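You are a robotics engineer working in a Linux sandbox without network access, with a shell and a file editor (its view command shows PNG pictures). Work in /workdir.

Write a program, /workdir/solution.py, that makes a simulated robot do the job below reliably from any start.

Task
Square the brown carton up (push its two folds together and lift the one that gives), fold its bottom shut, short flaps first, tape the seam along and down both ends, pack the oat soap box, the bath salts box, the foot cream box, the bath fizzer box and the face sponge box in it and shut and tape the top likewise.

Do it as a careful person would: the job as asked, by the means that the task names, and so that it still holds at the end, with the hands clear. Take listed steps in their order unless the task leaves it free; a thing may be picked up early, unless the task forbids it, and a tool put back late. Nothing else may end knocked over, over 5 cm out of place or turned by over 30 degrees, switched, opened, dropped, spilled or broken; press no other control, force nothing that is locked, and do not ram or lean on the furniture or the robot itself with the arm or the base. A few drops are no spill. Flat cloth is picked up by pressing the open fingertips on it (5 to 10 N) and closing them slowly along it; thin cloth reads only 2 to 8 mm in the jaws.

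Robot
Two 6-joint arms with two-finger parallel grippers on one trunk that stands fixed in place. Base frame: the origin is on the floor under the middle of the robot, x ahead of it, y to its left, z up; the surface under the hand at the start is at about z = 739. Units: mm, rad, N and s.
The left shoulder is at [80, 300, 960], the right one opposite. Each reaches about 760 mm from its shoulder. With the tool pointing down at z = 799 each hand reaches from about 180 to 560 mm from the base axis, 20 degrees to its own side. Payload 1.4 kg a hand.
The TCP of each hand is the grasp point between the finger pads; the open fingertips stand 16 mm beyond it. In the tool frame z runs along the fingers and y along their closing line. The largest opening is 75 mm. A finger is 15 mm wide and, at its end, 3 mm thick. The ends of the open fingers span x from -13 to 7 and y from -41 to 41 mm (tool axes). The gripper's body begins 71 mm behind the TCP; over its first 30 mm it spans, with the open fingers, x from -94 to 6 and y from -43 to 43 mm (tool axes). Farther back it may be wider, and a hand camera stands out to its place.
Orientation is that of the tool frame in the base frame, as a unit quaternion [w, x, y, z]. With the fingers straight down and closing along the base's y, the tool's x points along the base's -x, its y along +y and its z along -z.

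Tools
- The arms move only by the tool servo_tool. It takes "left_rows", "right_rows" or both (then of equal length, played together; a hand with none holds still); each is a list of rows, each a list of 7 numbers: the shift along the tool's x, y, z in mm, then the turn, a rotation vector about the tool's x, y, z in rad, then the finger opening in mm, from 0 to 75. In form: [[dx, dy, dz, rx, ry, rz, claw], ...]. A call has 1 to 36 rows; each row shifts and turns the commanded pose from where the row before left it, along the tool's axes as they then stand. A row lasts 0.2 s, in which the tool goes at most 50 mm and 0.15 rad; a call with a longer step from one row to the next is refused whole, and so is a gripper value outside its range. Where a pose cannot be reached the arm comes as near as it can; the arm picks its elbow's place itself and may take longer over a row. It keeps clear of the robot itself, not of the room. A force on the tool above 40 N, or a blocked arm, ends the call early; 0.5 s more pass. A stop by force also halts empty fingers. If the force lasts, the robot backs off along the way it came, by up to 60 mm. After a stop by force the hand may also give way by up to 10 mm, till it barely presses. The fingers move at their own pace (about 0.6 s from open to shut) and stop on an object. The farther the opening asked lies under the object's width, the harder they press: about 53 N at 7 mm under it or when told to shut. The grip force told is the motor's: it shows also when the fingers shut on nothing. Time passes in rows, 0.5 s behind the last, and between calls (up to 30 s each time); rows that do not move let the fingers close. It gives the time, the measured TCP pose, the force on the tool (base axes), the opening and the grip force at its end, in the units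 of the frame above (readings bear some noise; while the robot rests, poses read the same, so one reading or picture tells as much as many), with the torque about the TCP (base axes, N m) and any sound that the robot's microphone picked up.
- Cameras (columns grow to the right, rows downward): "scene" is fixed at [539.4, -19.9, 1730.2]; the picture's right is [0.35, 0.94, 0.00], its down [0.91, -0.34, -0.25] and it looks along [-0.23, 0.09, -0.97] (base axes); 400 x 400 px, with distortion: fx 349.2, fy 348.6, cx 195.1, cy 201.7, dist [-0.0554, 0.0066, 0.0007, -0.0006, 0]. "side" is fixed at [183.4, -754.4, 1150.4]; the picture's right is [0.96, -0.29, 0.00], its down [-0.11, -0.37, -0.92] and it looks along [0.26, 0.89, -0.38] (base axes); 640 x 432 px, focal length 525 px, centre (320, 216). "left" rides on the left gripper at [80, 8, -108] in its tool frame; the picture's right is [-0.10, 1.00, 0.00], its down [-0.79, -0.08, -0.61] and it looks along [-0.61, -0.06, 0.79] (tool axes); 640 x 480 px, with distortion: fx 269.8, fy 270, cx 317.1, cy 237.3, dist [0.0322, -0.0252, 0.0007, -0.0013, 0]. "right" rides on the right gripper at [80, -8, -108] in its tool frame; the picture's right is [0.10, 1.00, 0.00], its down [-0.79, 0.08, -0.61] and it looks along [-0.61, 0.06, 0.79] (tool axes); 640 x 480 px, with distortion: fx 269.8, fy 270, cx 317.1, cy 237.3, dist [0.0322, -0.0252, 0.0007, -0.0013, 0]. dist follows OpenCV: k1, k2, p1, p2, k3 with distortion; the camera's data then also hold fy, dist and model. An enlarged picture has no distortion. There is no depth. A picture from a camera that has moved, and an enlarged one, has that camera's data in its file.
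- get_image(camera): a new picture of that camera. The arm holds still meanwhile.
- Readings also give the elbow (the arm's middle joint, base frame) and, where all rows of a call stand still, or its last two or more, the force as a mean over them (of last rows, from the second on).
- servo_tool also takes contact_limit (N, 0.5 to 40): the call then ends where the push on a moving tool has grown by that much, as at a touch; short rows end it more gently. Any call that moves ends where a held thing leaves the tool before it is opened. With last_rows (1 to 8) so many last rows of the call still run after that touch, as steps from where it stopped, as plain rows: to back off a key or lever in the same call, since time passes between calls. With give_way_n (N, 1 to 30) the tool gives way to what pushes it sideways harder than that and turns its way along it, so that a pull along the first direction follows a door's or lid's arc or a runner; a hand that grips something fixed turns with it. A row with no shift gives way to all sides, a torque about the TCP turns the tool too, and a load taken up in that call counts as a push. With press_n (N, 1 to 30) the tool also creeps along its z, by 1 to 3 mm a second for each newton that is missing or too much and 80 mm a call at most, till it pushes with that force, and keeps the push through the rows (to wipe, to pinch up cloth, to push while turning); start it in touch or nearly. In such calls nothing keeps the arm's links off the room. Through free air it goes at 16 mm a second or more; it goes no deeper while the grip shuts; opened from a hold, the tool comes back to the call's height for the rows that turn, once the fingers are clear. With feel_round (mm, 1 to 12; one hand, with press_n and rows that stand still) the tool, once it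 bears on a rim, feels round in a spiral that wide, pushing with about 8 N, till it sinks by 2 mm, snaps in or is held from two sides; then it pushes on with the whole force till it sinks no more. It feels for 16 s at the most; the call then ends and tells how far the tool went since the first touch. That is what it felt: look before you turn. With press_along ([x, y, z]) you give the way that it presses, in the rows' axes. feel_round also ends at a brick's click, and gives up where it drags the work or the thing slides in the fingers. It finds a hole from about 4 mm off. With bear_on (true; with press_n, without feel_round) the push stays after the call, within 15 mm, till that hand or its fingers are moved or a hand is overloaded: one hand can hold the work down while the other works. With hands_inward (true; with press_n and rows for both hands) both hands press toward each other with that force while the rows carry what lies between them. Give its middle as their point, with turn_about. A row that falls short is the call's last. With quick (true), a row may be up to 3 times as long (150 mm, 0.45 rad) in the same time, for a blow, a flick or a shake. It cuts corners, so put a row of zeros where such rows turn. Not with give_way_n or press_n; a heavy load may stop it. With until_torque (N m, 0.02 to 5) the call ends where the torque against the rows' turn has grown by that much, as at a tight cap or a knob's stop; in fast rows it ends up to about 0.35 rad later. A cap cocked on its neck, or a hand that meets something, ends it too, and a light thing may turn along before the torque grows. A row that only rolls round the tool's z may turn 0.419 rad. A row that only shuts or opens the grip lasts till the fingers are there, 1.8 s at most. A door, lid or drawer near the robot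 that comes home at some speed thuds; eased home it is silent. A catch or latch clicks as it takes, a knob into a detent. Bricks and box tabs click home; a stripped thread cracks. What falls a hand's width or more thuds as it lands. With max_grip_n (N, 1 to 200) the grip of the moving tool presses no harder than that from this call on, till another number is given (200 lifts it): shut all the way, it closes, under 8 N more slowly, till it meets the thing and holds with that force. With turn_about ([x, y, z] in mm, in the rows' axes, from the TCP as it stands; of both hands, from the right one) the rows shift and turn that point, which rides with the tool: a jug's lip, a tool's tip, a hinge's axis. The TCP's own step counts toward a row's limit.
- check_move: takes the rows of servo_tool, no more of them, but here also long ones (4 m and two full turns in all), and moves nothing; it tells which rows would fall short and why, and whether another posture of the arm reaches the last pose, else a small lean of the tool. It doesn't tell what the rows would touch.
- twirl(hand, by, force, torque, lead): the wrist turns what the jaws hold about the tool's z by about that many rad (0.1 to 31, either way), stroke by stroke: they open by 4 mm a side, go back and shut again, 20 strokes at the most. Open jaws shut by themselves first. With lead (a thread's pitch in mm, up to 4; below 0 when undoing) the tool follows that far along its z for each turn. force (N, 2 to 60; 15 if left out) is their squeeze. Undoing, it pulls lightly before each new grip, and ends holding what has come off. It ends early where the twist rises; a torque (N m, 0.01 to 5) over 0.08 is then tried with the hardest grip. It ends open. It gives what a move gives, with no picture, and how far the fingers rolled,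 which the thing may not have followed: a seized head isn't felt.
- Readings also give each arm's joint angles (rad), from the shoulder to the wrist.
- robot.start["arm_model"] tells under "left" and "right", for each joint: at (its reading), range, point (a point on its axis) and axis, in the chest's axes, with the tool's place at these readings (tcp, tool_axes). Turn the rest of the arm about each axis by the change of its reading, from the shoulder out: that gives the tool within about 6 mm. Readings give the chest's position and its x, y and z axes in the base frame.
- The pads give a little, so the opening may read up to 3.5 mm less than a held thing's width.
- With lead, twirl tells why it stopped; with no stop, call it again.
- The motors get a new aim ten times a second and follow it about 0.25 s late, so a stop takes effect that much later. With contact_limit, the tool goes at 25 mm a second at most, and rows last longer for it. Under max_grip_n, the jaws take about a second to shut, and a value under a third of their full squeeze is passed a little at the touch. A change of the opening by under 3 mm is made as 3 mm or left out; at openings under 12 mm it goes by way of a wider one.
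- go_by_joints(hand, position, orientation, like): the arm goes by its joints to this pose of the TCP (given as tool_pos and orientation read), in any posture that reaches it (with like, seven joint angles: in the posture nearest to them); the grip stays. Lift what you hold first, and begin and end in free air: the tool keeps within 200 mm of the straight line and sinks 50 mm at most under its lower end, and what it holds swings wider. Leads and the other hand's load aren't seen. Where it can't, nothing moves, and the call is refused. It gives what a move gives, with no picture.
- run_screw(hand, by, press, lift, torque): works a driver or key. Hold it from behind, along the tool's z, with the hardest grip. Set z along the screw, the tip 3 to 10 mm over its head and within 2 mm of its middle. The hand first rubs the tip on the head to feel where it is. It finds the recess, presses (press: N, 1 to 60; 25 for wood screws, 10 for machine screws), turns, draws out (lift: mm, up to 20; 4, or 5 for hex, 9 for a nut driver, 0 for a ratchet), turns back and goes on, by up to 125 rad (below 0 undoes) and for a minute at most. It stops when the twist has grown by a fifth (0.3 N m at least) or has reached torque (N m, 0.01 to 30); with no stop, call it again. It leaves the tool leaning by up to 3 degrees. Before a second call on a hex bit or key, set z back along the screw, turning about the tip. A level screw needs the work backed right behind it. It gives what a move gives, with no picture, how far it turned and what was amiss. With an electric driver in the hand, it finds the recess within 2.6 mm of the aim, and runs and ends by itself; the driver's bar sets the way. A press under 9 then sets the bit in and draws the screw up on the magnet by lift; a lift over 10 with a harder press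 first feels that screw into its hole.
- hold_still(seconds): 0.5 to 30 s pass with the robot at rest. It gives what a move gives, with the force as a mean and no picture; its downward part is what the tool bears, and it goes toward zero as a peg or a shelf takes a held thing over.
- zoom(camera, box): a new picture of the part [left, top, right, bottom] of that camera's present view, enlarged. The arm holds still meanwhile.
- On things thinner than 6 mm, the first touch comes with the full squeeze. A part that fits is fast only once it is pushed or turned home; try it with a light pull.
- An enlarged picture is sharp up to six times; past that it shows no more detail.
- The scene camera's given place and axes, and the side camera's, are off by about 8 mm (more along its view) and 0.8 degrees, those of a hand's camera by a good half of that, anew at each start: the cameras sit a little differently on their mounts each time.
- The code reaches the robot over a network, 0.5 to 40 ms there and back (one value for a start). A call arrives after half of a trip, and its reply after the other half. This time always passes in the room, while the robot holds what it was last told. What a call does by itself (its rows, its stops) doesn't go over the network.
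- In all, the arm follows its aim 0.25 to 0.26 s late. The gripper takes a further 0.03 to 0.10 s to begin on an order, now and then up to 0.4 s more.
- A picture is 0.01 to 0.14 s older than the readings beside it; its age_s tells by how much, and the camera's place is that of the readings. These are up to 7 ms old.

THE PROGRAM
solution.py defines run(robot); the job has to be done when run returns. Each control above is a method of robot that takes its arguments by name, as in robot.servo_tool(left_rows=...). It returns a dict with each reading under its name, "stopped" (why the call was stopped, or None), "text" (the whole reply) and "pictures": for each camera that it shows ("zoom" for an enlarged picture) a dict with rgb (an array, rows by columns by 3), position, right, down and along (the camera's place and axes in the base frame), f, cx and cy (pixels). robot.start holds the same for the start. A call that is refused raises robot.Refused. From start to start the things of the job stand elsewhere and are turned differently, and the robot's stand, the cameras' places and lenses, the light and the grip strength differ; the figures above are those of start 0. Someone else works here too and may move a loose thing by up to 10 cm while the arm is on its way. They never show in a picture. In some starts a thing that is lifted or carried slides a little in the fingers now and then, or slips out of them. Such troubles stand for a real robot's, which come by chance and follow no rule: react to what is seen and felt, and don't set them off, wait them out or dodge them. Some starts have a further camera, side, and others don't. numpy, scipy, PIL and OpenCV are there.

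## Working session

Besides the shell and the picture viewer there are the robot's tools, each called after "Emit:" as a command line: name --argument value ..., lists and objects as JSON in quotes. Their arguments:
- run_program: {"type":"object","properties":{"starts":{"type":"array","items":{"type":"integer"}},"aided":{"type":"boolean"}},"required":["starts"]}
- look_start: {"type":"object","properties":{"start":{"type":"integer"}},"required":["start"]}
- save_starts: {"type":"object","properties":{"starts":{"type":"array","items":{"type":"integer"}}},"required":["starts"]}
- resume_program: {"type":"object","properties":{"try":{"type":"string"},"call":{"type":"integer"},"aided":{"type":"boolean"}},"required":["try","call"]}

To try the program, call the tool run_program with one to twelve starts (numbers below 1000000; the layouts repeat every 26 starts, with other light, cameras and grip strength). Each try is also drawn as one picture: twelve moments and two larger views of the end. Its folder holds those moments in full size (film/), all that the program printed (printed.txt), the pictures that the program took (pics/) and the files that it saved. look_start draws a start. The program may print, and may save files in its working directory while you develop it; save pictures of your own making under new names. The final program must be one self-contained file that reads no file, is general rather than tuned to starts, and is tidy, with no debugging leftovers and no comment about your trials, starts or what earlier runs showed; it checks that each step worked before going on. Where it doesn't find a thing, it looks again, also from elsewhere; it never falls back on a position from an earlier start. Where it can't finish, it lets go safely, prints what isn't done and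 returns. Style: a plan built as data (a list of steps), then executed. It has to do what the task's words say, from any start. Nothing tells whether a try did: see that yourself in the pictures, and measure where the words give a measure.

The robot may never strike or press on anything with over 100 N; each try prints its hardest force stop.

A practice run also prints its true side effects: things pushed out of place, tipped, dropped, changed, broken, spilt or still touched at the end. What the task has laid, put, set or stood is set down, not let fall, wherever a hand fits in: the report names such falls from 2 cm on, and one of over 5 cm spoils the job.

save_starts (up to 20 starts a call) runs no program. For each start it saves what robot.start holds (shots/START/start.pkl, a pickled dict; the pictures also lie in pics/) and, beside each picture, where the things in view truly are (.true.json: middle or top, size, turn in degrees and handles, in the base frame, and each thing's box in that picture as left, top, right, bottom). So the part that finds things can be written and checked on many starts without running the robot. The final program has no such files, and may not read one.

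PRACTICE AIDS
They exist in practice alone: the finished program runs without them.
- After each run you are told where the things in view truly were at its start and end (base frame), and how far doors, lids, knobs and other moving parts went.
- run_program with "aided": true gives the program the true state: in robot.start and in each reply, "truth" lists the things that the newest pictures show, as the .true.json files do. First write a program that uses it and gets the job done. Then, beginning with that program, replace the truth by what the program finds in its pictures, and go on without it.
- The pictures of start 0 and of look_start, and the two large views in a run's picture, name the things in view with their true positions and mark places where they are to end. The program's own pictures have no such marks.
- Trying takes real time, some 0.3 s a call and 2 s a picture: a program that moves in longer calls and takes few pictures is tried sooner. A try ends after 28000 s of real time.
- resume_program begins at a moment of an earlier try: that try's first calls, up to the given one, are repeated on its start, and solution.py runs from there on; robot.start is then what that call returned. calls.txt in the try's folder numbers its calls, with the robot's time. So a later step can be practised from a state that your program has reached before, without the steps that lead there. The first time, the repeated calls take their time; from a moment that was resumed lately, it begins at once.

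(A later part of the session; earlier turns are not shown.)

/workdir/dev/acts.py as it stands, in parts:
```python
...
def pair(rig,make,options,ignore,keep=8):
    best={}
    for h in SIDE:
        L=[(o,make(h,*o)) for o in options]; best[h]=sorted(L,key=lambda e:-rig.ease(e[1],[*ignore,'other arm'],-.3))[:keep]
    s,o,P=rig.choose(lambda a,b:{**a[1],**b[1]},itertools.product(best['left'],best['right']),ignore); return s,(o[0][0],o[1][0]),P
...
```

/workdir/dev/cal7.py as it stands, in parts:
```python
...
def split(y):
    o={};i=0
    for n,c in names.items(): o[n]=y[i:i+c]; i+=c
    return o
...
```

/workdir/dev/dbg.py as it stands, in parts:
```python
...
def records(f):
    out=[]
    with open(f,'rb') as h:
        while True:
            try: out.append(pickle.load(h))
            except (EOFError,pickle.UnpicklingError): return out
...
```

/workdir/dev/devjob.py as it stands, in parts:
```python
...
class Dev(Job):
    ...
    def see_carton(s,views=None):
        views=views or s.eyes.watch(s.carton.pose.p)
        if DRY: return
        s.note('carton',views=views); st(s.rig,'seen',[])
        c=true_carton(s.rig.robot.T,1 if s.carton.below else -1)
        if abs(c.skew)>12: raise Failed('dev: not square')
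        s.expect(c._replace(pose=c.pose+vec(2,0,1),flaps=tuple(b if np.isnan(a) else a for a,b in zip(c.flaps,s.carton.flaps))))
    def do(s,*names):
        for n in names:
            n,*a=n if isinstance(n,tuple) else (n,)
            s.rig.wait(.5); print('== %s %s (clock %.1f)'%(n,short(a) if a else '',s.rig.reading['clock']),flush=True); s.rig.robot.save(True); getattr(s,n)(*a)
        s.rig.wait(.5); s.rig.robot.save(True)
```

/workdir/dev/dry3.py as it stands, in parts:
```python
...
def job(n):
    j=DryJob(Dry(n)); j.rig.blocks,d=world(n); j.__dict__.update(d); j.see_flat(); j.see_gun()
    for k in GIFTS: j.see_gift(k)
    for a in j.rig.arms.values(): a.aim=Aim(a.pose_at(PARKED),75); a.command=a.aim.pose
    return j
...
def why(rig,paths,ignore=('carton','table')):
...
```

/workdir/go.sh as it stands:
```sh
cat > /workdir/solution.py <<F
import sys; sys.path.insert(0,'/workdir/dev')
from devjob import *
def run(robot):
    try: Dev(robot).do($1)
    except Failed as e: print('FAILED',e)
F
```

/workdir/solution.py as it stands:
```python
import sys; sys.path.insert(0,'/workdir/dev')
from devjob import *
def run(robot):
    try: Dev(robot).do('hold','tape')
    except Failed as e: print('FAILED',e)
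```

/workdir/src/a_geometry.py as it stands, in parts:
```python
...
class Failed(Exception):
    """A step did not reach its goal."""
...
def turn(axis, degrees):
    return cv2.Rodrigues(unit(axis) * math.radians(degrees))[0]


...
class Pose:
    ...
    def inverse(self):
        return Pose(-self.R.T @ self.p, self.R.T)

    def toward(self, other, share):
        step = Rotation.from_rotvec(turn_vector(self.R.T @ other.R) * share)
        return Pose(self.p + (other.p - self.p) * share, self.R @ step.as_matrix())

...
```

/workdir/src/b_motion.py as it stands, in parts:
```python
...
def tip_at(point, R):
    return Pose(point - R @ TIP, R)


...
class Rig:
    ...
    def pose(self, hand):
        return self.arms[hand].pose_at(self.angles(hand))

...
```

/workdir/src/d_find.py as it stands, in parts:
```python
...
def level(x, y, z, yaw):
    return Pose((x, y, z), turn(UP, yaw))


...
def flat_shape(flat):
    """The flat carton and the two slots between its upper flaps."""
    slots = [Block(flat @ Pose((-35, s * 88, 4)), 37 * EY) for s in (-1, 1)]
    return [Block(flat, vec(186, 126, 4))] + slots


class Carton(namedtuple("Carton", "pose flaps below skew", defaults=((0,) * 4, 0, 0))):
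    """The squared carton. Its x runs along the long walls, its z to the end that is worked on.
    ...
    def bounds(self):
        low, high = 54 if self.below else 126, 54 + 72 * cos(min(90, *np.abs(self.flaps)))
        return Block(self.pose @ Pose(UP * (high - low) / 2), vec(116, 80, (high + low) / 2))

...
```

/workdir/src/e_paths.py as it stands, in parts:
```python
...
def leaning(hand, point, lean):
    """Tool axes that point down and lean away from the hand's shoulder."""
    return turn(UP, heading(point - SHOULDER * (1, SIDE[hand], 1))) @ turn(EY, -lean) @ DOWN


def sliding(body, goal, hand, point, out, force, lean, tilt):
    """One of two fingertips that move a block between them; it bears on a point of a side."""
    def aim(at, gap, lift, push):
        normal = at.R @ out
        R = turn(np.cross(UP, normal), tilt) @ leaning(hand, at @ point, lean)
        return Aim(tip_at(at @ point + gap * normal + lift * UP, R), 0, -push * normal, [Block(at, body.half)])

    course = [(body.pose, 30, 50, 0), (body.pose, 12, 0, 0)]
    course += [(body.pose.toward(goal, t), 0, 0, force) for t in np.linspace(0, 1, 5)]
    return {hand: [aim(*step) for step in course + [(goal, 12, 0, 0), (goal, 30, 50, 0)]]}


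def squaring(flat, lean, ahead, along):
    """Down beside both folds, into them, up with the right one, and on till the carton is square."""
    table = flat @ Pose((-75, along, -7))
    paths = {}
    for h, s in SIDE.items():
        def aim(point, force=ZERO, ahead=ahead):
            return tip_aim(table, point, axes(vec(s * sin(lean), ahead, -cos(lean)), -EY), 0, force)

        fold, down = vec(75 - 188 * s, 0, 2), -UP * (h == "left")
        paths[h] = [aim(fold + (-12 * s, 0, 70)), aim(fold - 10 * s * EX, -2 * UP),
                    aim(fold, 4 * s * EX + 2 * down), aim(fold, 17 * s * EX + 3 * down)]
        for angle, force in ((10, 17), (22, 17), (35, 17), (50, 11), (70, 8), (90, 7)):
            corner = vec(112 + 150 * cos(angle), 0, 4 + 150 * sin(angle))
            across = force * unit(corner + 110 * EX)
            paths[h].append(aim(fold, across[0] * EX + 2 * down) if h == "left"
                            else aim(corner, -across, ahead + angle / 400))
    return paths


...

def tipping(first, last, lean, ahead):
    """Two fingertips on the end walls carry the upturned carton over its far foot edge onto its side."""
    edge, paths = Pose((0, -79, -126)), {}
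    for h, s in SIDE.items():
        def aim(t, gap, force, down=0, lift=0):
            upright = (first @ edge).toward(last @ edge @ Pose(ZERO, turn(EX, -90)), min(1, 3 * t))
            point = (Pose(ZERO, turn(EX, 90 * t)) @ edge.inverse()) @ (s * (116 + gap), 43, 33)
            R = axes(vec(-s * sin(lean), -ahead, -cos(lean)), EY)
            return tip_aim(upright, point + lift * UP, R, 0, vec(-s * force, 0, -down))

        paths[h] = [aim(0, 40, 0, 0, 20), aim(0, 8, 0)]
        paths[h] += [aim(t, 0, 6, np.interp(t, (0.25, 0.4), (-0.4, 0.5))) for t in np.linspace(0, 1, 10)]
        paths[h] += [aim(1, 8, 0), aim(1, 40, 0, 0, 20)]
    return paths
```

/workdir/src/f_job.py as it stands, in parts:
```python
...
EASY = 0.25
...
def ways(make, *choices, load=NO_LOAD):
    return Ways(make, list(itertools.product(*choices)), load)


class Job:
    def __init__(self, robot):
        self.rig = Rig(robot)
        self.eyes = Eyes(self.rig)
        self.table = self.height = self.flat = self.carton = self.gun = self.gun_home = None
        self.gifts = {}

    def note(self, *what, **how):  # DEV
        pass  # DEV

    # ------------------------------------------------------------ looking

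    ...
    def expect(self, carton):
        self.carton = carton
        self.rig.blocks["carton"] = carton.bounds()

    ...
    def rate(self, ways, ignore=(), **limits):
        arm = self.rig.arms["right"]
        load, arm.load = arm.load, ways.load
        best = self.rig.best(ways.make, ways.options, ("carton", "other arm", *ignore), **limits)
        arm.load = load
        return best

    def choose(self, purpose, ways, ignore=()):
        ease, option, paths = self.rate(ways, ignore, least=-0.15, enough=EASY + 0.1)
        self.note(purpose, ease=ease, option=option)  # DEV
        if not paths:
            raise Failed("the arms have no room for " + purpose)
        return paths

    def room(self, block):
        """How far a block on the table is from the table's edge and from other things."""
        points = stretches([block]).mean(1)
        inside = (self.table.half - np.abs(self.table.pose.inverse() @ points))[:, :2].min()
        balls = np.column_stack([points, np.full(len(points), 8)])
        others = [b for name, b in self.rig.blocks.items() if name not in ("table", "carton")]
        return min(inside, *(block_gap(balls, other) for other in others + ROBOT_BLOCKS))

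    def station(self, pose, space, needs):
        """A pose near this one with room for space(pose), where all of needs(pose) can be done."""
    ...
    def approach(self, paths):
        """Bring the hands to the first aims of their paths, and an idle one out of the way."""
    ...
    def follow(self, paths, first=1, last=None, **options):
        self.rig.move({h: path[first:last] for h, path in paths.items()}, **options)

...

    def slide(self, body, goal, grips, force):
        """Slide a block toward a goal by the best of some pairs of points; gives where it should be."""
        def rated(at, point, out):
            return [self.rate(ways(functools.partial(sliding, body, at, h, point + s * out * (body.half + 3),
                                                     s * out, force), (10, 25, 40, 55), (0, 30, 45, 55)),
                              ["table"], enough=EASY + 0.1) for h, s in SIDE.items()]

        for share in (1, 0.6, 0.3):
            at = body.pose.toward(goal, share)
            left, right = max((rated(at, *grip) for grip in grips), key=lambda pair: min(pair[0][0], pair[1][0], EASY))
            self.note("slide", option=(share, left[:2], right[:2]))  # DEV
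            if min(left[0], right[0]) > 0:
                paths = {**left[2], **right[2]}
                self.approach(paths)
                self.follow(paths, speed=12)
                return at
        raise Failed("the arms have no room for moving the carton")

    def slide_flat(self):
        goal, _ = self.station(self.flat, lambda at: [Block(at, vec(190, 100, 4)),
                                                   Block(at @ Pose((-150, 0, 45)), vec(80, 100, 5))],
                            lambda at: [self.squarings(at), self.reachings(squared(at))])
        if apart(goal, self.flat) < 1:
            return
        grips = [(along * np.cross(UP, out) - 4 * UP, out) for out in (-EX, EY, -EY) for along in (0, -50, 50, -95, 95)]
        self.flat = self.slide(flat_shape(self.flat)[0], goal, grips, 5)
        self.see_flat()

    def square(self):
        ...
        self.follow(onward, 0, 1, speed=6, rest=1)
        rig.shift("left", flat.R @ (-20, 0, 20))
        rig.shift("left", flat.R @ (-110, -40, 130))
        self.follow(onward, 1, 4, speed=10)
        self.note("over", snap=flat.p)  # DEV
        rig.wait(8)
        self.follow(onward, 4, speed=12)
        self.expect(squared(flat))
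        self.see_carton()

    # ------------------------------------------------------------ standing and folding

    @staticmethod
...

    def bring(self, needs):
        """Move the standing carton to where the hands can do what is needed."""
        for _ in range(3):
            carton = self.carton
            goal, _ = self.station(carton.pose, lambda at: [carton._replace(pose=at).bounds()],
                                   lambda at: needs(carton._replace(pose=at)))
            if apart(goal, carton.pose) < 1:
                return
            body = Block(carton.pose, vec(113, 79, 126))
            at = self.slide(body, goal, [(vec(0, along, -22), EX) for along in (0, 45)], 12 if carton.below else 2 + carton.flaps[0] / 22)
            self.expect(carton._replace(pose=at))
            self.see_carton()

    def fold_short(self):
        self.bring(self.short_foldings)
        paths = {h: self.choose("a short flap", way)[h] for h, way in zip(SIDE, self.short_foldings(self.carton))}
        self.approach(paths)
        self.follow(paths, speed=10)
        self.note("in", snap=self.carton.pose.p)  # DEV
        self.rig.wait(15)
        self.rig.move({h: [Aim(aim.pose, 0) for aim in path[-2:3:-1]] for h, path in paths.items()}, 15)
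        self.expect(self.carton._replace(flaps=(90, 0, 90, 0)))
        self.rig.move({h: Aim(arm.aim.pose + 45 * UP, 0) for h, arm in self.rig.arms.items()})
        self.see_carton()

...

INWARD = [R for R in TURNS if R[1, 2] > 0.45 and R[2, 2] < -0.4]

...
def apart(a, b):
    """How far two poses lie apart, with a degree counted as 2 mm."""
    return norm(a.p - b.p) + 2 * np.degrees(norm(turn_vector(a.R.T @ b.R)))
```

```bash
cd /workdir && cat dev/devjob.py dev/dbg.py dev/dry3.py dev/ov.py dev/f3.py tools.py last.sh
```

```text
import sys; sys.path.insert(0,'/workdir/dev')
from dbg import *
from f_job import *
def short(o):
    if isinstance(o,(tuple,list)): return '('+' '.join(short(x) for x in o)+')'
    if isinstance(o,np.ndarray): return str(o[:,2].round(1)) if o.ndim==2 else str(o.round())
    return '%.3g'%o if isinstance(o,float) else str(o)
class Dev(Job):
    def __init__(s,robot):
        spy=Spy(robot); old=spy.saved()
        if old: s.__dict__.update(old); s.rig.robot=spy; s.rig.reading=spy.start; s.rig.sounds=[]
        else:
            Job.__init__(s,spy); s.rig.cams={c:dict(p,rgb=np.zeros(np.shape(p['rgb'])[:2]+(1,),np.uint8)) for c,p in spy.start['pictures'].items() if c=='side'}
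        def keep():
            s.rig.reading={k:v for k,v in s.rig.reading.items() if k!='pictures'}; return s.__dict__
        spy.keep=keep; s.t0=time.time()
        if DRY: robot.rig=s.rig; robot.job=s
    def note(s,what,ease=None,option=None,views=None,**k):
        if ease is not None or option is not None: print(' ',what,'' if ease is None else '%.2f'%ease,short(option),'cpu%d'%(time.time()-s.t0) if DRY else '',flush=True)
        if DRY: return
        if 'snap' in k: snap(s.rig,'#%d %s'%(s.rig.robot.n,what),[h for h,a in s.rig.arms.items() if a.aim.grip<70],k['snap'])
        if views:
            with open('views.pkl','ab') as f: pickle.dump((what,views,s.rig.robot.T,s.carton,s.height,s.rig.blocks,{h:s.rig.pose(h) for h in SIDE}),f)
    def see_carton(s,views=None):
        views=views or s.eyes.watch(s.carton.pose.p)
        if DRY: return
        s.note('carton',views=views); st(s.rig,'seen',[])
        c=true_carton(s.rig.robot.T,1 if s.carton.below else -1)
        if abs(c.skew)>12: raise Failed('dev: not square')
        s.expect(c._replace(pose=c.pose+vec(2,0,1),flaps=tuple(b if np.isnan(a) else a for a,b in zip(c.flaps,s.carton.flaps))))
    def do(s,*names):
        for n in names:
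            n,*a=n if isinstance(n,tuple) else (n,)
            s.rig.wait(.5); print('== %s %s (clock %.1f)'%(n,short(a) if a else '',s.rig.reading['clock']),flush=True); s.rig.robot.save(True); getattr(s,n)(*a)
        s.rig.wait(.5); s.rig.robot.save(True)
import sys,os,glob,pickle,time,copy; sys.path[:0]=['/workdir/src','/workdir/dev','/workdir']
from c_vision import *
from lib import carton as _carton
np.set_printoptions(precision=1,suppress=True,linewidth=170)
DRY=bool(os.environ.get('DRY'))
def records(f):
    out=[]
    with open(f,'rb') as h:
        while True:
            try: out.append(pickle.load(h))
            except (EOFError,pickle.UnpicklingError): return out
class Spy:
    """wraps the robot: keeps truth, reports odd texts, saves state for resuming"""
    def __init__(s,robot):
        s._r=robot; s.Refused=robot.Refused; s.T={}; s.keep=None; s.start=robot.start; s.n=0
        if 'left_tool_pos' not in s.start: s.start=robot.hold_still(seconds=.5)
        s._note(s.start); s.last=s.start
    def __reduce__(s): return (int,())
    def _note(s,r):
        if r.get('truth'): s.T={**s.T,**{t['name'].replace('brown carton ',''):t for t in r['truth']}}
    @staticmethod
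    def key(r): return (r['clock'],*r['left_tool_pos'],*r['right_tool_pos'])
    def saved(s):
        if DRY: return s._r.saved
        key=s.key(s.start)
        if key[0]<1: return None
        for f in sorted(glob.glob('/workdir/runs/*/state3.pkl'))[::-1]:
            K=[(k,b) for k,b,T in records(f) if -.01<=key[0]-k[0]<35 and np.abs(np.array(k[1:])-key[1:]).max()<1.0]
            if K: return pickle.loads(K[-1][1])
        print('no saved state')
    def save(s,now=False):
        if now and s.keep and not DRY:
            with open('state3.pkl','ab') as f: pickle.dump((s.key(s.last),pickle.dumps(s.keep()),s.T),f)
    def __getattr__(s,n):
        f=getattr(s._r,n)
        def g(**k):
            s.n+=1
            r=f(**k)
            if 'left_tool_pos' in r: s.last=r
            if n=='servo_tool':
                s.T={}
                for l in r['text'].split('\n'):
                    if l and not l.startswith(('left_','right_','clock','chest','heard: rip')) and 'joints allow' not in l and 'stops so far' not in l: print('  >>',l[:250])
            s._note(r); return r
        return g
def true_carton(T,end):
    """Carton from truth; end=-1: z toward the bottom end, +1: toward the top end"""
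    from d_find import Carton
    c,R,th,o=_carton(T); z=R[:,1]*end; x=-R[:,0]; e='bottom' if end<0 else 'top'
    names=['left','front','right','back'] if end<0 else ['left','back','right','front']
    return Carton(Pose(c,axes(z,x)),tuple(T.get('%s %s flap'%(n,e),{}).get('now',np.nan) for n in names),90*(end>0),(th-90)*end)
def st(rig,n='',hands=SIDE):
    if DRY: return
    T=rig.robot.T; o=[n]
    for h in hands: o.append('%s e%s F%s w%.0f'%(h[0].upper(),np.round(rig.pose(h)@rig.arms[h].load.contact-rig.arms[h].aim.pose@rig.arms[h].load.contact).astype(int),np.round(rig.force(h)).astype(int),rig.width(h)))
    try:
        c,R,th,_=_carton(T); o.append('c%s az%d w%d th%.1f'%(np.round(c).astype(int),heading(-R[:,0]),np.degrees(np.arcsin(np.clip(R[2,1],-1,1))),th))
    except Exception: pass
    o.append(' '.join('%s%d'%(''.join(x[0] for x in k.replace('back','kack').split()[:2]),round(T[k]['now'])) for k in sorted(T,key=lambda k:k.split()[::-1]) if 'flap' in k and abs(T[k]['now'])>1))
    print(*o,flush=True)
def snap(rig,n,hands=SIDE,at=None,span=450):
    T={}
    if at is not None and 'side' in rig.cams:
        v=View('side',rig.cams['side'],None); h=min(215,span/2*v.focal[0]/norm(at-v.pose.p)); u,w=np.clip(v.pixels(at),h,v.size-h)
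        rig.robot.zoom(camera='side',box=[int(u-h),int(w-h),int(u+h),int(w+h)]); T=rig.robot.T
    rig.robot.get_image(camera='scene'); st(rig,n,hands)
"""dry3.py STARTS(comma) step step ...: offline run from a calibrated survey"""
import sys,os; os.environ['DRY']='1'; sys.path[:0]=['/workdir/dev','/workdir','/workdir/src']
from devjob import *
import tools,traceback
class Refused(Exception): pass
class Dry:
    Refused=Refused
    def __init__(s,n): s.S=s.start=tools.load(n%26); s.t=0; s.saved=None; s.seen=set()
    def rep(s,**k):
        r=dict(s.S,text='clock:',pictures={},clock=s.t,stopped=None); r.update(k)
        for h,a in s.rig.arms.items():
            P=tool_pose(h,a.joints()); q=Rotation.from_matrix(P.R).as_quat(); F=a.aim.force
            r[h+'_tool_pos']=list(P.p); r[h+'_orientation']=[q[3],*q[:3]]; r[h+'_width']=max(a.aim.grip,22 if a.load.weight>3 else 3); r[h+'_force']=list(-F)
        return r
    def servo_tool(s,**k):
        s.t+=.2*max(len(v) for v in k.values())+.5
        for h,a in s.rig.arms.items():
            m=a.solve(a.aim.pose)[1]; B=[k for k,b in [*enumerate(ROBOT_BLOCKS),*s.rig.blocks.items()] if k not in('carton','table','gun','handle') and block_gap(a.balls(a.joints()),b)[0]<3]
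            w=(h,*[f.lineno for f in traceback.extract_stack() if 'f_job' in f.filename])
            if h+'_rows' in k and (m<.01 or B) and w not in s.seen: print('  !',w,'margin %.2f'%m,B); s.seen.add(w)
        return s.rep()
    def hold_still(s,seconds): s.t+=seconds; return s.rep()
    def get_image(s,camera): return s.rep(pictures={camera:s.S['pictures'][camera]})
    def zoom(s,camera,box): return s.rep(pictures={'zoom':s.S['pictures'][camera]})
class DryJob(Dev):
    def see_flat(s,views=None): s.rig.blocks['carton']=flat_shape(s.flat)[0]
    def see_gun(s,views=None): s.mark_gun()
    def see_gift(s,name,views=None): s.rig.blocks[name]=Block(s.gifts[name],GIFTS[name].size/2)
def world(n):
    f='/workdir/cal/w%d.pkl'%n
    if not os.path.exists(f):
        V,T,e,z,m=pickle.load(open('/workdir/cal/%d.pkl'%n,'rb')); tb=find_table(V,z); P=lambda k:level(*T[k]['centre'],T[k]['yaw'])
        B={'table':tb,'leaflet':find_leaflet(V[1:4]+V[10:12]+V[18:],tb),'wall':Block(tb.pose@Pose((0,tb.half[1]+200,0)),vec(1500,200,1500))}
        for k in ('gift tray','tape tray'): B[k]=Block(P(k),vec(*T[k]['size'])/2)
        G=T['red tape gun']; gun=level(*G['handles'][0],G['yaw'])@Pose((233,-33,0))
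        pickle.dump((B,dict(table=tb,height=z,gun=gun,gun_home=gun,gifts={k:P(k) for k in GIFTS},flat=P('brown carton')@Pose((75,0,z+7-T['brown carton']['centre'][2])))),open(f,'wb'))
    return pickle.load(open(f,'rb'))
def job(n):
    j=DryJob(Dry(n)); j.rig.blocks,d=world(n); j.__dict__.update(d); j.see_flat(); j.see_gun()
    for k in GIFTS: j.see_gift(k)
    for a in j.rig.arms.values(): a.aim=Aim(a.pose_at(PARKED),75); a.command=a.aim.pose
    return j
if __name__=='__main__':
    for n in map(int,sys.argv[1].split(',')):
        print('#####',n); j=job(n)
        try: j.do(*[tuple(a.split(':')) for a in sys.argv[2:]])
        except Failed as e: print('FAILED',e,[f.lineno for f in traceback.extract_tb(e.__traceback__) if 'f_job' in f.filename])
def why(rig,paths,ignore=('carton','table')):
    for h,P in paths.items():
        o=[]
        for a in P:
            q,m=rig.arms[h].solve(a.pose); b=rig.arms[h].balls(q,a.grip); lim=np.minimum(q-JOINT_LOW,JOINT_HIGH-q)
            C=[(m-.05,'j%d'%lim.argmin() if lim.min()<=m else 'reach')]+[(block_gap(b[:,6:],k)[0]/25,'near%d'%i) for i,k in enumerate(a.near)]+[(block_gap(b,k)[0]/60,str(n)[:6]) for n,k in [*enumerate(ROBOT_BLOCKS),*rig.blocks.items()] if n not in ignore]
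            o.append('%.2f:%s'%min(C))
        print('   ',h,*o)
import sys,json; sys.path.insert(0,'/workdir/dev')
from devjob import *
from f3 import draw,crop
import tools
def pic(path):
    d=json.load(open(path.replace('.png','.json'))); d=d.get('camera',d); d['rgb']=tools.rd(path)
    return View('x',d,np.array([[0,0,-5000,1.]])).masked()
def ring(pose,r,n=24): return [Block(pose@level(0,0,0,a)@Pose(r*EX),r*np.pi/n*EY) for a in np.arange(n)*360/n]
def gun_model(g):
    return [Block(g@Pose(HANDLE),vec(62,9.7,14.5))]+ring(g@Pose(HUB),34.5)+ring(g@Pose(HUB*(1,1,.92)),54)+ring(g@Pose(HUB*(1,1,-.92)),54)+ring(g@Pose(26*UP),12,10)+ring(g@Pose(-26*UP),12,10)
def wire(v,blocks,im=None,k=1,col=(0,255,255)):
    im=cv2.resize(v.rgb,None,fx=k,fy=k,interpolation=cv2.INTER_CUBIC) if im is None else im
    for a,b in (v.pixels(stretches(blocks))+.5)*k-.5: cv2.line(im,tuple(np.int32(a*16)),tuple(np.int32(b*16)),col,1,cv2.LINE_AA,4)
    return im
import sys; sys.path.insert(0,'/workdir/dev')
from dbg import *
from d_find import *
import tools
def draw(v,blocks,im=None,k=1,col=(0,255,255)):
    im=cv2.resize(v.rgb,None,fx=k,fy=k,interpolation=cv2.INTER_CUBIC) if im is None else im; E=stretches(blocks)
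    for a,b in (v.pixels(E[in_sight(v,E.mean(1),blocks)])+.5)*k-.5: cv2.line(im,tuple(np.int32((a*.8+b*.2)*16)),tuple(np.int32((b*.8+a*.2)*16)),col,1,cv2.LINE_AA,4)
    return im
def crop(v,blocks,size=320,pad=12):
    P=v.pixels(stretches(blocks)).reshape(-1,2); c=(P.min(0)+P.max(0))/2; h=np.ptp(P,axis=0).max()/2+pad; k=min(5,size/2/h)
    return cv2.getRectSubPix(draw(v,blocks,k=k),(size,size),tuple(map(float,c*k)))
if __name__=='__main__':
  ims=[]
  for s in map(int,sys.argv[1:]):
    V,T,e,z,m=pickle.load(open('cal/%d.pkl'%s,'rb')); t0=time.time()
    tb=find_table(V,z); o='%d table %d %s %.1fs'%(s,heading(tb.pose.R[:,0]),2*tb.half[:2],time.time()-t0)
    for n,g in GIFTS.items():
        p,l=spot(V,g.tint,tb,7+g.size[2]/2,30)
        P,q=Tracer(V[1:],g.tint).locate(solid(g.size),Pose(p),42,range(0,180,10))
        o+=' | %.1f %.1f %s %.0f'%(l,q,(P.p-T[n]['centre'])[:2].round().astype(int),wrap(heading(P.R[:,0])-T[n]['yaw'],90 if 'fizz' in n else 180))
    p,l=spot(V,RED,tb,65,50); c=Pose((102,-70,-29))
    P,q=Tracer(V[1:],RED).locate(lambda P:gun_shape(P@c),Pose(p),18,range(0,360,3)); P=P@c; G=T['red tape gun']
    print(o,'| gun %.1f %.1f'%(l,q),(P@(-237,46,0)-G['handles'][0]).round(),round(heading(P.R[:,0])-G['yaw'],1),'%.0fs'%(time.time()-t0))
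    ims+=[crop(v,gun_shape(P),400) for v in (V[1],V[18],V[19])]
  tools.grid(ims[:6],3,'v/a.png')
import json,pickle,cv2,numpy as np
def load(s): return pickle.load(open(f'/workdir/shots/{s}/start.pkl','rb'))
def truth(s):
    T={}
    for c in ['side','left','right','scene']:
        try: d=json.load(open(f'/workdir/shots/{s}/pics/000_{c}.true.json'))
        except Exception: continue
        for t in d['things']: T[t['name']]=t
    return T
def grid(ims,n,out):
    h=max(i.shape[0] for i in ims); w=max(i.shape[1] for i in ims)
    r=(len(ims)+n-1)//n
    G=np.zeros((r*h,n*w,3),np.uint8)
    for k,i in enumerate(ims): G[k//n*h:k//n*h+i.shape[0],k%n*w:k%n*w+i.shape[1]]=i
    cv2.imwrite(out,G[:,:,::-1])
def rd(p): return cv2.imread(p)[:,:,::-1].copy()
if __name__=='__main__':
    import sys
    n=int(sys.argv[1]); sc=float(sys.argv[2])
    ims=[]
    for p in sys.argv[3:]:
        i=rd(p); i=cv2.resize(i,None,fx=sc,fy=sc,interpolation=cv2.INTER_AREA if sc<1 else cv2.INTER_CUBIC)
        cv2.putText(i,p.split('/')[-1][:-4],(3,14),0,0.5,(255,255,0),1); ims.append(i)
    grid(ims,n,'/workdir/v/a.png')
#!/bin/bash
# usage: last.sh ncols scale [pattern]
D=$(ls -d /workdir/runs/* | sort -V | tail -1); echo $D
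python3 /workdir/tools.py $1 $2 $(ls $D/pics/*.png | grep -v '/000_' | grep -E "${3:-.}")
```

```bash
cd /workdir && ls runs/067_start4 runs/067_start4/film runs/067_start4/pics | head -80 && tail -5 runs/067_start4/calls.txt && cat runs/067_start4/printed.txt | cut -c1-250
```

```text
runs/067_start4:
calls.txt
film
film.png
pics
printed.txt
solution.py
state3.pkl
views.pkl

runs/067_start4/film:
00_252s.png
01_267s.png
02_302s.png
03_319s.png
04_336s.png
05_376s.png
06_383s.png
07_415s.png
08_438s.png
09_442s.png
10_482s.png
11_491s.png

runs/067_start4/pics:
207_right.json
207_right.png
209_right.json
209_right.png
212_zoom.json
212_zoom.png
213_scene.json
213_scene.png
214_zoom.json
214_zoom.png
215_left.json
215_left.png
226_right.json
226_right.png
228_zoom.json
228_zoom.png
229_scene.json
229_scene.png
240_right.json
240_right.png
241_zoom.json
241_zoom.png
242_scene.json
242_scene.png
257_right.json
257_right.png
260_zoom.json
260_zoom.png
261_scene.json
261_scene.png
270_right.json
270_right.png
272_zoom.json
272_zoom.png
273_scene.json
273_scene.png
284_right.json
284_right.png
285_zoom.json
285_zoom.png
288_zoom.json
288_zoom.png
289_left.json
289_left.png
290_right.json
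290_right.png
249 489.7 s servo_tool
250 489.7 s zoom
251 489.8 s get_image
252 489.8 s get_image
253 490.8 s hold_still
== hold  (clock 365.7)
#8 held L e[-7 11 -6] F[-2  2 19] w50 R e[1 1 1] F[ 0  0 -4] w22 c[ 474 -118  863] az134 w-89 th87.4 kb90 fb90 lb90 rb90
seen c[ 474 -118  863] az134 w-89 th87.4 kb90 fb90 lb90 rb90
== tape  (clock 383.6)
  roll  (-137,-2,-58 -126,2,-58 -121,2,-58 -121,3,-47R -121,1,-26R -121,0,-8R -130,-5,1 -134,-2,0) 
#24 wall1 L e[-7 10 -6] F[-2  2 18] w50 R e[ 1  1 -1] F[-1  1 -6] w22 c[ 474 -118  863] az134 w-89 th87.4 kb90 fb90 lb90 rb90 kt1
  roll  (-103,-1,26 -102,3,15 -101,2,13R -92,-2,13 -70,-2,12R -49,0,13R -27,0,12R -10,0,12R -2,-3,20 -5,-2,27) 
#37 half L e[-7 10 -6] F[-3  2 19] w50 R e[2 3 3] F[ 0  0 -4] w22 c[ 474 -118  863] az134 w-89 th87.4 kb90 fb90 lb90 rb90 kt1
  roll  (-16,-2,28 -16,3,14 -16,4,12R -7,-2,12R 20,0,12R 43,0,12R 63,1,11R 83,0,11RR 103,1,11R 104,-2,16 106,-3,25) 
#55 steady L e[ 1  4 -3] F[ 0  0 15] w0 R e[-1  1  1] F[ 0 -1 -4] w22 c[ 471 -116  863] az132 w-89 th87.4 kb90 fb90 lb90 rb90
  roll  (138,-2,-6 128,0,-9 117,6,-7R 117,2,-22R 118,-1,-41R 118,0,-57 127,-4,-64 139,-2,-61) 
  >> heard: snap
#67 cut L e[ 2  4 -4] F[-1  0 15] w0 R e[ 0  1 -1] F[ 0  0 -5] w22 c[ 484 -114  863] az139 w-89 th87.4 kb90 fb90 lb90 rb90
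seen c[ 484 -114  863] az139 w-89 th87.4 kb90 fb90 lb90 rb90 ft1
```

```bash
cd /workdir && python3 tools.py 3 0.8 runs/067_start4/pics/288_zoom.png runs/067_start4/pics/289_left.png runs/067_start4/pics/290_right.png runs/067_start4/pics/272_zoom.png runs/067_start4/pics/209_right.png runs/067_start4/pics/240_right.png
```

```text
(no output)
```

View /workdir/v/a.png

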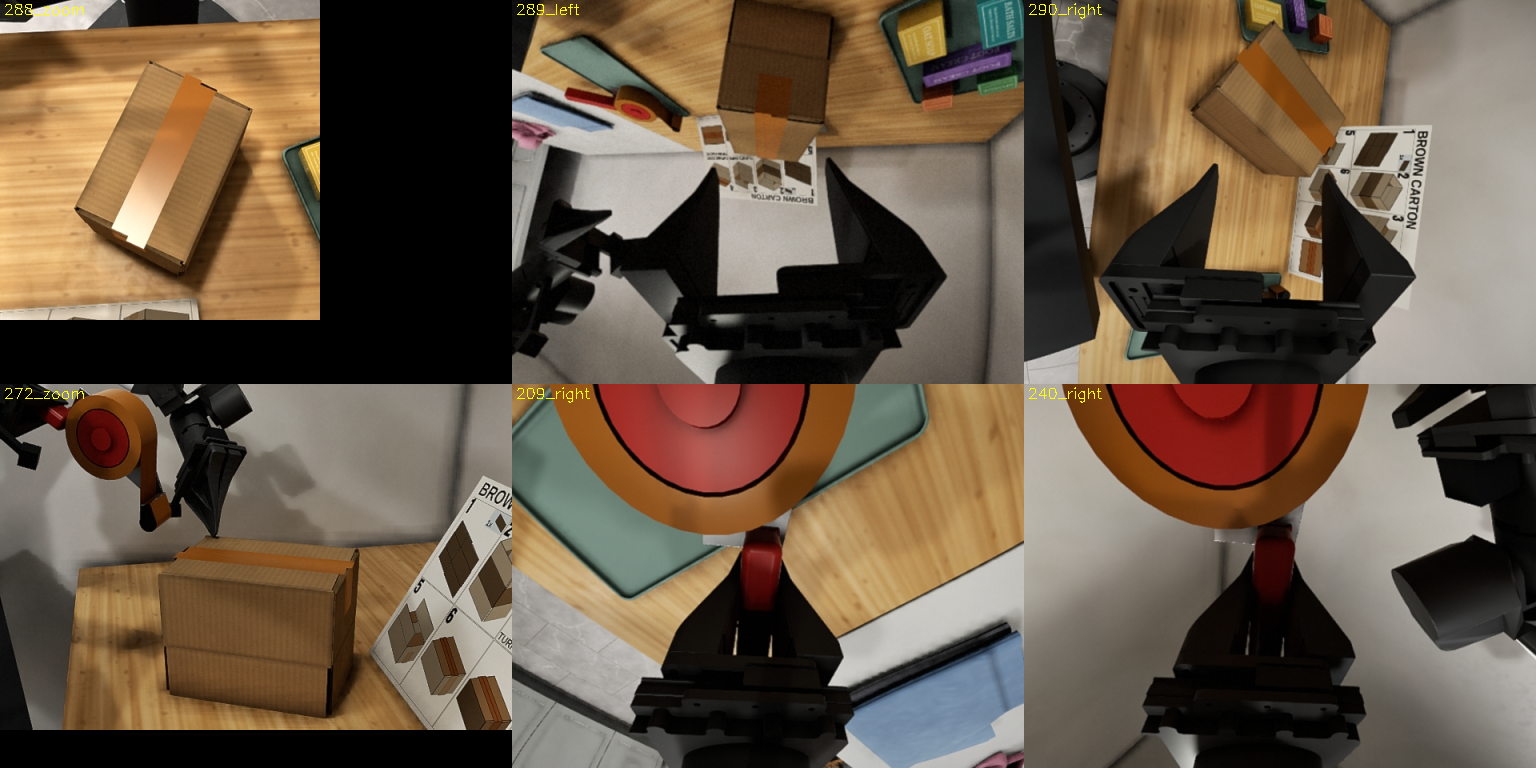

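```bash
cd /workdir && python3 - <<'E'
import re
p='src/e_paths.py'; s=open(p).read()
s=s[:s.index('\n\ndef tipping')]
a=s.index('def sliding'); b=s.index('def squaring')
s=s[:a]+'''def sliding(half, course, hand, point, out, force, lean, tilt):
    """One of two fingertips that lead a block through some poses; it bears on a point of a side."""
    def aim(at, gap, lift, push):
        normal = at.R @ out
        R = turn(np.cross(UP, normal), tilt) @ leaning(hand, at @ point, lean)
        return Aim(tip_at(at @ point + gap * normal + lift * UP, R), 0, -push * normal, [Block(at, half)])

    steps = [(course[0], 30, 50, 0), (course[0], 12, 0, 0), *((at, 0, 0, force) for at in course)]
    return {hand: [aim(*step) for step in steps + [(course[-1], 12, 0, 0), (course[-1], 30, 50, 0)]]}


'''+s[b:]
open(p,'w').write(s)
p='src/f_job.py'; s=open(p).read()
a=s.index('    def slide(self'); b=s.index('    def slide_flat')
s=s[:a]+'''    @staticmethod
    def slidings(half, course, point, out, force):
        return [ways(functools.partial(sliding, half, course, h, point + s * out * (half + 3), s * out, force),
                     (10, 25, 40, 55), (0, 30, 45, 55)) for h, s in SIDE.items()]

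    def slide(self, body, goal, grips, force):
        """Slide a block toward a goal by the best of some pairs of points; gives where it should be."""
        for share in (1, 0.6, 0.3):
            course = [body.pose.toward(goal, t) for t in np.linspace(0, share, 5)]
            pairs = [[self.rate(way, ["table"], enough=EASY + 0.1)
                      for way in self.slidings(body.half, course, *grip, force)] for grip in grips]
            left, right = max(pairs, key=lambda pair: min(pair[0][0], pair[1][0], EASY))
            self.note("slide", option=(share, left[:2], right[:2]))  # DEV
            if min(left[0], right[0]) > 0:
                paths = {**left[2], **right[2]}
                self.approach(paths)
                self.follow(paths, speed=12)
                return course[-1]
        raise Failed("the arms have no room for moving the carton")

'''+s[b:]
a=s.index('    def bring(self'); b=s.index('    def fold_short')
s=s[:a]+'''    def bring(self, needs, space=lambda carton: [carton.bounds()]):
        """Move the carton to where the hands can do what is needed."""
        for _ in range(3):
            carton = self.carton
            goal, _ = self.station(carton.pose, lambda at: space(carton._replace(pose=at)),
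                                   lambda at: needs(carton._replace(pose=at)))
            if apart(goal, carton.pose) < 1:
                return
            grips = [(vec(0, along, 10 if carton.below else -22), EX) for along in (0, 45)]
            force = 8 + len(self.packed) if carton.below else 2 + carton.flaps[0] / 22
            self.expect(carton._replace(pose=self.slide(Block(carton.pose, TUBE), goal, grips, force)))
            self.see_carton()

'''+s[b:]
s=s.replace('''INWARD = [R''','''    # ------------------------------------------------------------ turning over

    @staticmethod
    def rolled(carton):
        """The carton as it rolls a quarter turn over its far foot edge, and a point across from that edge."""
        bounds, along = carton.bounds(), carton.pose.R[:, 0]
        corner = np.sign((np.cross(UP, along) + UP) @ carton.pose.R) * (0, 1, 1)
        edge = bounds.pose @ Pose(-corner * bounds.half)
        poses = [edge @ Pose(ZERO, turn(EX, a)) @ edge.inverse() @ carton.pose + -2 * sin(2 * a) * UP
                 for a in range(0, 91, 15)]
        return [carton._replace(pose=pose) for pose in poses], corner * (0, 43, 28)

    def rollings(self, carton):
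        course, point = self.rolled(carton)
        return self.slidings(TUBE, [at.pose for at in course], point, EX, 8)

    def change_ends(self):
        self.expect(Carton(self.carton.pose @ Pose(ZERO, turn(EX, 180)), below=90, skew=-self.carton.skew))

    def roll_over(self):
        self.bring(self.rollings, lambda carton: [at.bounds() for at in self.rolled(carton)[0][::6]])
        paths = {h: self.choose("turning the carton over", way)[h] for h, way in zip(SIDE, self.rollings(self.carton))}
        self.approach(paths)
        self.follow(paths, 1, 6, speed=10)  # DEV
        self.note("rolling", snap=self.carton.pose.p)  # DEV
        self.follow(paths, 6, speed=10)
        self.expect(self.rolled(self.carton)[0][-1])
        self.see_carton()


TUBE = vec(113, 79, 126)
INWARD = [R''').replace('''        self.see_carton()


    # ------------------------------------------------------------ turning over''','''        self.see_carton()

    # ------------------------------------------------------------ turning over''')
s=s.replace('''class Job:
''','''class Job:
    packed = ()  # DEV

''')
open(p,'w').write(s)
E
cat > dev/t1.py <<'E'
import sys; sys.path.insert(0,'/workdir/dev')
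from dry3 import *
for n in map(int,sys.argv[1].split(',')):
    j=job(n); j.expect(Carton(level(484,-114,j.height+126,139),(90,)*4))
    try: j.do('change_ends','roll_over','roll_over'); print(j.carton.pose.p, j.carton.pose.R)
    except Failed as e: print(e)
E
python3 dev/t1.py 4,10
```

```text
== change_ends  (clock 0.5)
== roll_over  (clock 1.0)
  station 0.11 (334 -114 83 150) cpu6
  slide  (1 (0.497 (10 45)) (-0.376 (40 45))) cpu6
  slide  (0.6 (0.499 (10 45)) (-0.0306 (55 55))) cpu6
  slide  (0.3 (0.496 (10 45)) (-0.0306 (55 55))) cpu6
the arms have no room for moving the carton
== change_ends  (clock 0.5)
== roll_over  (clock 1.0)
  station 0.09 (394 86 107 219) cpu5
  slide  (1 (0.49 (10 45)) (-0.0306 (55 55))) cpu5
  slide  (0.6 (0.448 (10 45)) (-0.0306 (55 55))) cpu5
  slide  (0.3 (0.496 (10 45)) (-0.0306 (55 55))) cpu5
the arms have no room for moving the carton
```

```bash
cd /workdir && python3 - <<'E'
p='src/d_find.py'; s=open(p).read()
s=s.replace("vec(116, 80, (high + low) / 2))","vec(114, 79, (high + low) / 2))")
open(p,'w').write(s)
p='src/e_paths.py'; s=open(p).read()
s=s.replace('''def sliding(half, course, hand, point, out, force, lean, tilt):
    """One of two fingertips that lead a block through some poses; it bears on a point of a side."""''','''def sliding(body, course, hand, point, out, force, lean, tilt):
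    """One of two fingertips that lead a body through some poses; it bears on a point of a side."""''')
s=s.replace('''        return Aim(tip_at(at @ point + gap * normal + lift * UP, R), 0, -push * normal, [Block(at, half)])
''','''        near = [body._replace(pose=at @ course[0].inverse() @ body.pose)]
        return Aim(tip_at(at @ point + gap * normal + lift * UP, R), 0, -push * normal, near)
''')
open(p,'w').write(s)
p='src/f_job.py'; s=open(p).read()
s=s.replace('''    def slidings(half, course, point, out, force):
        return [ways(functools.partial(sliding, half, course, h, point + s * out * (half + 3), s * out, force),''','''    def slidings(body, course, point, out, force):
        return [ways(functools.partial(sliding, body, course, h, point + s * out * (body.half + 3), s * out, force),''')
s=s.replace('''    def slide(self, body, goal, grips, force):
        """Slide a block''','''    def slide(self, body, pose, goal, grips, force):
        """Slide a body''').replace("[body.pose.toward(goal, t) for t in np.linspace(0, share, 5)]","[pose.toward(goal, t) for t in np.linspace(0, share, 5)]").replace("self.slidings(body.half, course, *grip","self.slidings(body, course, *grip")
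s=s.replace("self.slide(flat_shape(self.flat)[0], goal,","self.slide(flat_shape(self.flat)[0], self.flat, goal,")
s=s.replace('''            grips = [(vec(0, along, 10 if carton.below else -22), EX) for along in (0, 45)]
''','''            grips = [(vec(0, along, 10 if carton.below else -22), EX) for along in (0, 45, -45)]
            if carton.below and abs(carton.pose.R[2, 2]) > 0.9:
                grips += [(along * EX, s * EY) for along in (0, 60, -60) for s in (1, -1)]
''').replace("self.slide(Block(carton.pose, TUBE), goal, grips, force)","self.slide(carton.bounds(), carton.pose, goal, grips, force)")
s=s.replace("self.slidings(TUBE, [at","self.slidings(carton.bounds(), [at").replace("TUBE = vec(113, 79, 126)\n","")
open(p,'w').write(s)
E
python3 dev/t1.py 4,10
cat > dev/t2.py <<'E'
import sys; sys.path.insert(0,'/workdir/dev')
from dry3 import *
j=job(4); print(j.rig.blocks['leaflet'].pose@vec(-149,0,0), j.rig.blocks['gift tray'].pose.p, j.rig.blocks['tape tray'].pose.p)
for x in (290,330,370):
  j.expect(Carton(level(x,0,j.height+126,90),(90,)*4)); j.change_ends()
  for k in range(2):
    print(x,k,[round(j.room(a.bounds())) for a in j.rolled(j.carton)[0][::6]])
    for w in j.rollings(j.carton)[:1]:
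        e,o,p=j.rate(w); print('  ',round(e,2),o); why(j.rig,p)
    c=j.rolled(j.carton)[0][-1]; j.expect(c._replace(pose=Pose((x+40,0,c.pose.p[2]),c.pose.R)))
E
python3 dev/t2.py
```

```text
== change_ends  (clock 0.5)
== roll_over  (clock 1.0)
  station 0.11 (334 -114 83 150) cpu6
  slide  (1 (0.576 (10 45)) (-0.211 (55 45))) cpu6
  slide  (0.6 (0.54 (10 45)) (0.0951 (55 55))) cpu7
  station 0.14 (334 -114 81.4 60) cpu7
  slide  (1 (0.576 (10 45)) (0.301 (10 30))) cpu8
  station 0.25 (334 -114 81.4 0) cpu8
  turning the carton over 0.37 (40 30) cpu8
  turning the carton over 0.33 (25 30) cpu8
== roll_over  (clock 62.9)
  station 0.12 (387 -105 81.4 155) cpu9
  slide  (1 (0.455 (25 45)) (0.439 (10 45))) cpu9
  station 0.25 (387 -105 81.4 0) cpu10
  turning the carton over 0.51 (40 30) cpu10
  turning the carton over 0.27 (10 55) cpu10
[ 518.2 -124.5  792.2] [[ 0.1 -1.  -0. ]
 [ 1.   0.1 -0. ]
 [-0.  -0.   1. ]]
== change_ends  (clock 0.5)
== roll_over  (clock 1.0)
  station 0.09 (394 86 107 219) cpu5
  slide  (1 (0.0258 (55 55)) (0.346 (55 0))) cpu6
  station 0.25 (394 86 107 0) cpu6
  turning the carton over 0.32 (25 30) cpu6
  turning the carton over 0.30 (55 45) cpu6
== roll_over  (clock 47.7)
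  station 0.12 (440 106 107 155) cpu9
  slide  (1 (0.436 (10 45)) (0.341 (55 30))) cpu9
  station 0.25 (440 106 107 0) cpu10
  turning the carton over 0.44 (25 30) cpu10
  turning the carton over 0.37 (55 45) cpu10
[567.2 144.8 802.1] [[-0.3 -1.  -0. ]
 [ 1.  -0.3 -0. ]
 [-0.  -0.   1. ]]
[ 601.1 -316.6  739.1] [611. 176. 743.] [ 360. -544.  743.]
290 0 [-46, -14]
   0.19 (10, 30)
    left 0.65:j3 0.56:j2 0.34:near0 0.34:near0 0.31:near0 0.29:near0 0.30:near0 0.31:near0 0.29:reach 0.30:reach 0.19:reach
290 1 [-52, -16]
   0.42 (10, 45)
    left 0.63:j4 0.42:0 0.42:0 0.60:near0 0.61:near0 0.62:near0 0.62:near0 0.63:near0 0.57:reach 0.57:reach 0.49:reach
330 0 [-7, -10]
   0.19 (25, 30)
    left 0.57:j2 0.19:0 0.19:0 0.48:near0 0.46:near0 0.45:near0 0.45:near0 0.44:near0 0.44:near0 0.51:reach 0.41:reach
330 1 [-13, -10]
   0.44 (25, 30)
    left 0.63:j2 0.51:j2 0.46:near0 0.46:near0 0.45:near0 0.45:near0 0.45:near0 0.44:near0 0.44:near0 0.68:reach 0.61:reach
370 0 [19, -10]
   0.3 (25, 55)
    left 0.38:j4 0.31:j2 0.30:j2 0.50:j4 0.52:j4 0.53:j4 0.55:j4 0.55:j4 0.45:reach 0.45:reach 0.38:reach
370 1 [4, -10]
   0.46 (25, 45)
    left 0.60:j4 0.56:j2 0.55:j2 0.68:j4 0.69:j4 0.69:j4 0.70:j4 0.67:reach 0.52:reach 0.52:reach 0.46:reach
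```

```bash
cd /workdir && sh go.sh "'change_ends','roll_over','roll_over'"
```

```text
(no output)
```

Emit:
resume_program --try "067_start4" --call 253 --aided true

```text
start 4: the program crashed; ended at 491 s after 0 calls; force stops 0; side effects: none; picture: runs/068_start4/film.png
truly, at the start (base frame, mm): brown carton middle [420.0, -104.0, 738.0], turned -93.0 degrees; oat soap box middle [530.0, 124.0, 759.0], turned 3.0 degrees; brown carton inside top [375.0, -101.0, 815.0], turned -93.0 degrees; bath salts box middle [524.0, 213.0, 762.0], turned 8.0 degrees; foot cream box middle [625.0, 177.0, 759.0], turned -83.0 degrees; bath fizzer box middle [709.0, 139.0, 763.0], turned -89.0 degrees; face sponge box middle [699.0, 228.0, 758.0], turned -80.0 degrees; brown carton left bottom flap middle [337.0, -64.0, 745.0], turned to 0.0 degrees (shut 90.0, open 0.0); brown carton front bottom flap middle [331.0, -99.0, 738.0], turned to 0.0 degrees (shut 90.0, open 0.0); brown carton left wall middle [422.0, -69.0, 745.0], turned to 2.0 degrees (shut 90.0, open 0.0); brown carton back bottom flap middle [322.0, -248.0, 747.0], turned to 0.0 degrees (shut 90.0, open 0.0); brown carton back wall middle [411.0, -254.0, 747.0], turned to 178.0 degrees (shut 90.0, open 0.0); brown carton right bottom flap middle [324.0, -283.0, 741.0], turned to -0.0 degrees (shut 90.0, open 0.0); brown carton left top flap middle [507.0, -74.0, 745.0], turned to 0.0 degrees (shut 90.0, open 0.0); brown carton front top flap middle [508.0, -109.0, 738.0], turned to 0.0 degrees (shut 90.0, open 0.0); brown carton right wall middle [409.0, -289.0, 741.0], turned to 2.0 degrees (shut 90.0, open 0.0)
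truly, at the end (base frame, mm): brown carton middle [427.0, -169.0, 863.0], turned -42.0 degrees; oat soap box middle [530.0, 124.0, 759.0], turned 3.0 degrees; brown carton inside top [478.0, -112.0, 908.0], turned -42.0 degrees; bath salts box middle [524.0, 213.0, 762.0], turned 8.0 degrees; foot cream box middle [625.0, 177.0, 759.0], turned -83.0 degrees; bath fizzer box middle [709.0, 139.0, 763.0], turned -89.0 degrees; face sponge box middle [699.0, 228.0, 758.0], turned -80.0 degrees; brown carton left bottom flap middle [424.0, -66.0, 910.0], turned to 90.0 degrees (shut 90.0, open 0.0); brown carton left wall middle [397.0, -40.0, 863.0], turned to 87.5 degrees (shut 90.0, open 0.0); brown carton front bottom flap middle [452.0, -141.0, 913.0], turned to 90.3 degrees (shut 90.0, open 0.0); brown carton back bottom flap middle [508.0, -88.0, 913.0], turned to 90.3 degrees (shut 90.0, open 0.0); brown carton left top flap middle [397.0, -40.0, 778.0], turned to 0.0 degrees (shut 90.0, open 0.0); brown carton right bottom flap middle [536.0, -162.0, 910.0], turned to 90.0 degrees (shut 90.0, open 0.0); brown carton back wall middle [534.0, -59.0, 863.0], turned to 92.5 degrees (shut 90.0, open 0.0); brown carton right wall middle [564.0, -189.0, 863.0], turned to 87.5 degrees (shut 90.0, open 0.0); brown carton front top flap middle [427.0, -169.0, 774.0], turned to 0.7 degrees (shut 90.0, open 0.0)
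truly, parts that move: brown carton left bottom flap turns from 90 (shut) to 0 (open) degrees: 0 at the start, 0 to 90.1 on the way, 90 at the end; brown carton front bottom flap turns from 90 (shut) to 0 (open) degrees: 0 at the start, 0 to 90.3 on the way, 90.3 at the end; brown carton left wall turns from 90 (shut) to 0 (open) degrees: 2 at the start, 2 to 87.5 on the way, 87.5 at the end; brown carton back bottom flap turns from 90 (shut) to 0 (open) degrees: 0 at the start, 0 to 90.3 on the way, 90.3 at the end; brown carton back wall turns from 90 (shut) to 0 (open) degrees: 178 at the start, 92.5 to 178 on the way, 92.5 at the end; brown carton right bottom flap turns from 90 (shut) to 0 (open) degrees: -0 at the start, -0 to 90.3 on the way, 90 at the end; brown carton left top flap turns from 90 (shut) to 0 (open) degrees: 0 at the start, 0 to 0 on the way, 0 at the end; brown carton front top flap turns from 90 (shut) to 0 (open) degrees: 0 at the start, 0 to 0.7 on the way, 0.7 at the end
no saved state
Traceback (most recent call last):
  File "solution.py", line 4, in run
    try: Dev(robot).do('change_ends','roll_over','roll_over')
         ~~~^^^^^^^
  File "/workdir/dev/devjob.py", line 13, in __init__
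    Job.__init__(s,spy); s.rig.cams={c:dict(p,rgb=np.zeros(np.shape(p['rgb'])[:2]+(1,),np.uint8)) for c,p in spy.start['pictures'].items() if c=='side'}
    ~~~~~~~~~~~~^^^^^^^
  File "/workdir/src/f_job.py", line 25, in __init__
    self.eyes = Eyes(self.rig)
                ~~~~^^^^^^^^^^
  File "/workdir/src/c_vision.py", line 129, in __init__
    first = {c: self.view(c, rig.robot.start["pictures"][c]) for c in ("scene", *SIDE)}
                             ~~~~~~~~~~~~~~~~~~~~~~~~~~~^^^
KeyError: 'scene'
```

```bash
cd /workdir && python3 - <<'E'
import sys; sys.path.insert(0,'dev')
from dbg import *
for k,b,T in records('runs/067_start4/state3.pkl'): print(k)
E
grep -n hold_still runs/067_start4/calls.txt | tail -5; cat runs/068_start4/calls.txt | tail -3; ls runs/068_start4 runs/068_start4/pics
```

```text
(365.7, 289.9, 61.9, 1050.5, 300.9, -521.9, 953.5)
(383.6, 419.4, -68.4, 934.7, 334.5, -630.5, 831.1)
(490.8, 279.6, 52.9, 1046.8, 309.4, -223.3, 1107.0)
153:153 345.3 s hold_still
167:167 364.7 s hold_still
168:168 365.7 s hold_still
180:180 383.6 s hold_still
253:253 490.8 s hold_still
251 489.6 s get_image
252 489.7 s get_image
253 490.7 s hold_still
runs/068_start4:
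calls.txt
film
film.png
printed.txt
solution.pyls: cannot access 'runs/068_start4/pics': No such file or directory
```

```bash
cd /workdir && sed -i 's/-.01<=key\[0\]-k\[0\]<35/-.45<=key[0]-k[0]<35/; s/.max()<1.0\]/.max()<2.0]/' dev/dbg.py
```

```text
(no output)
```

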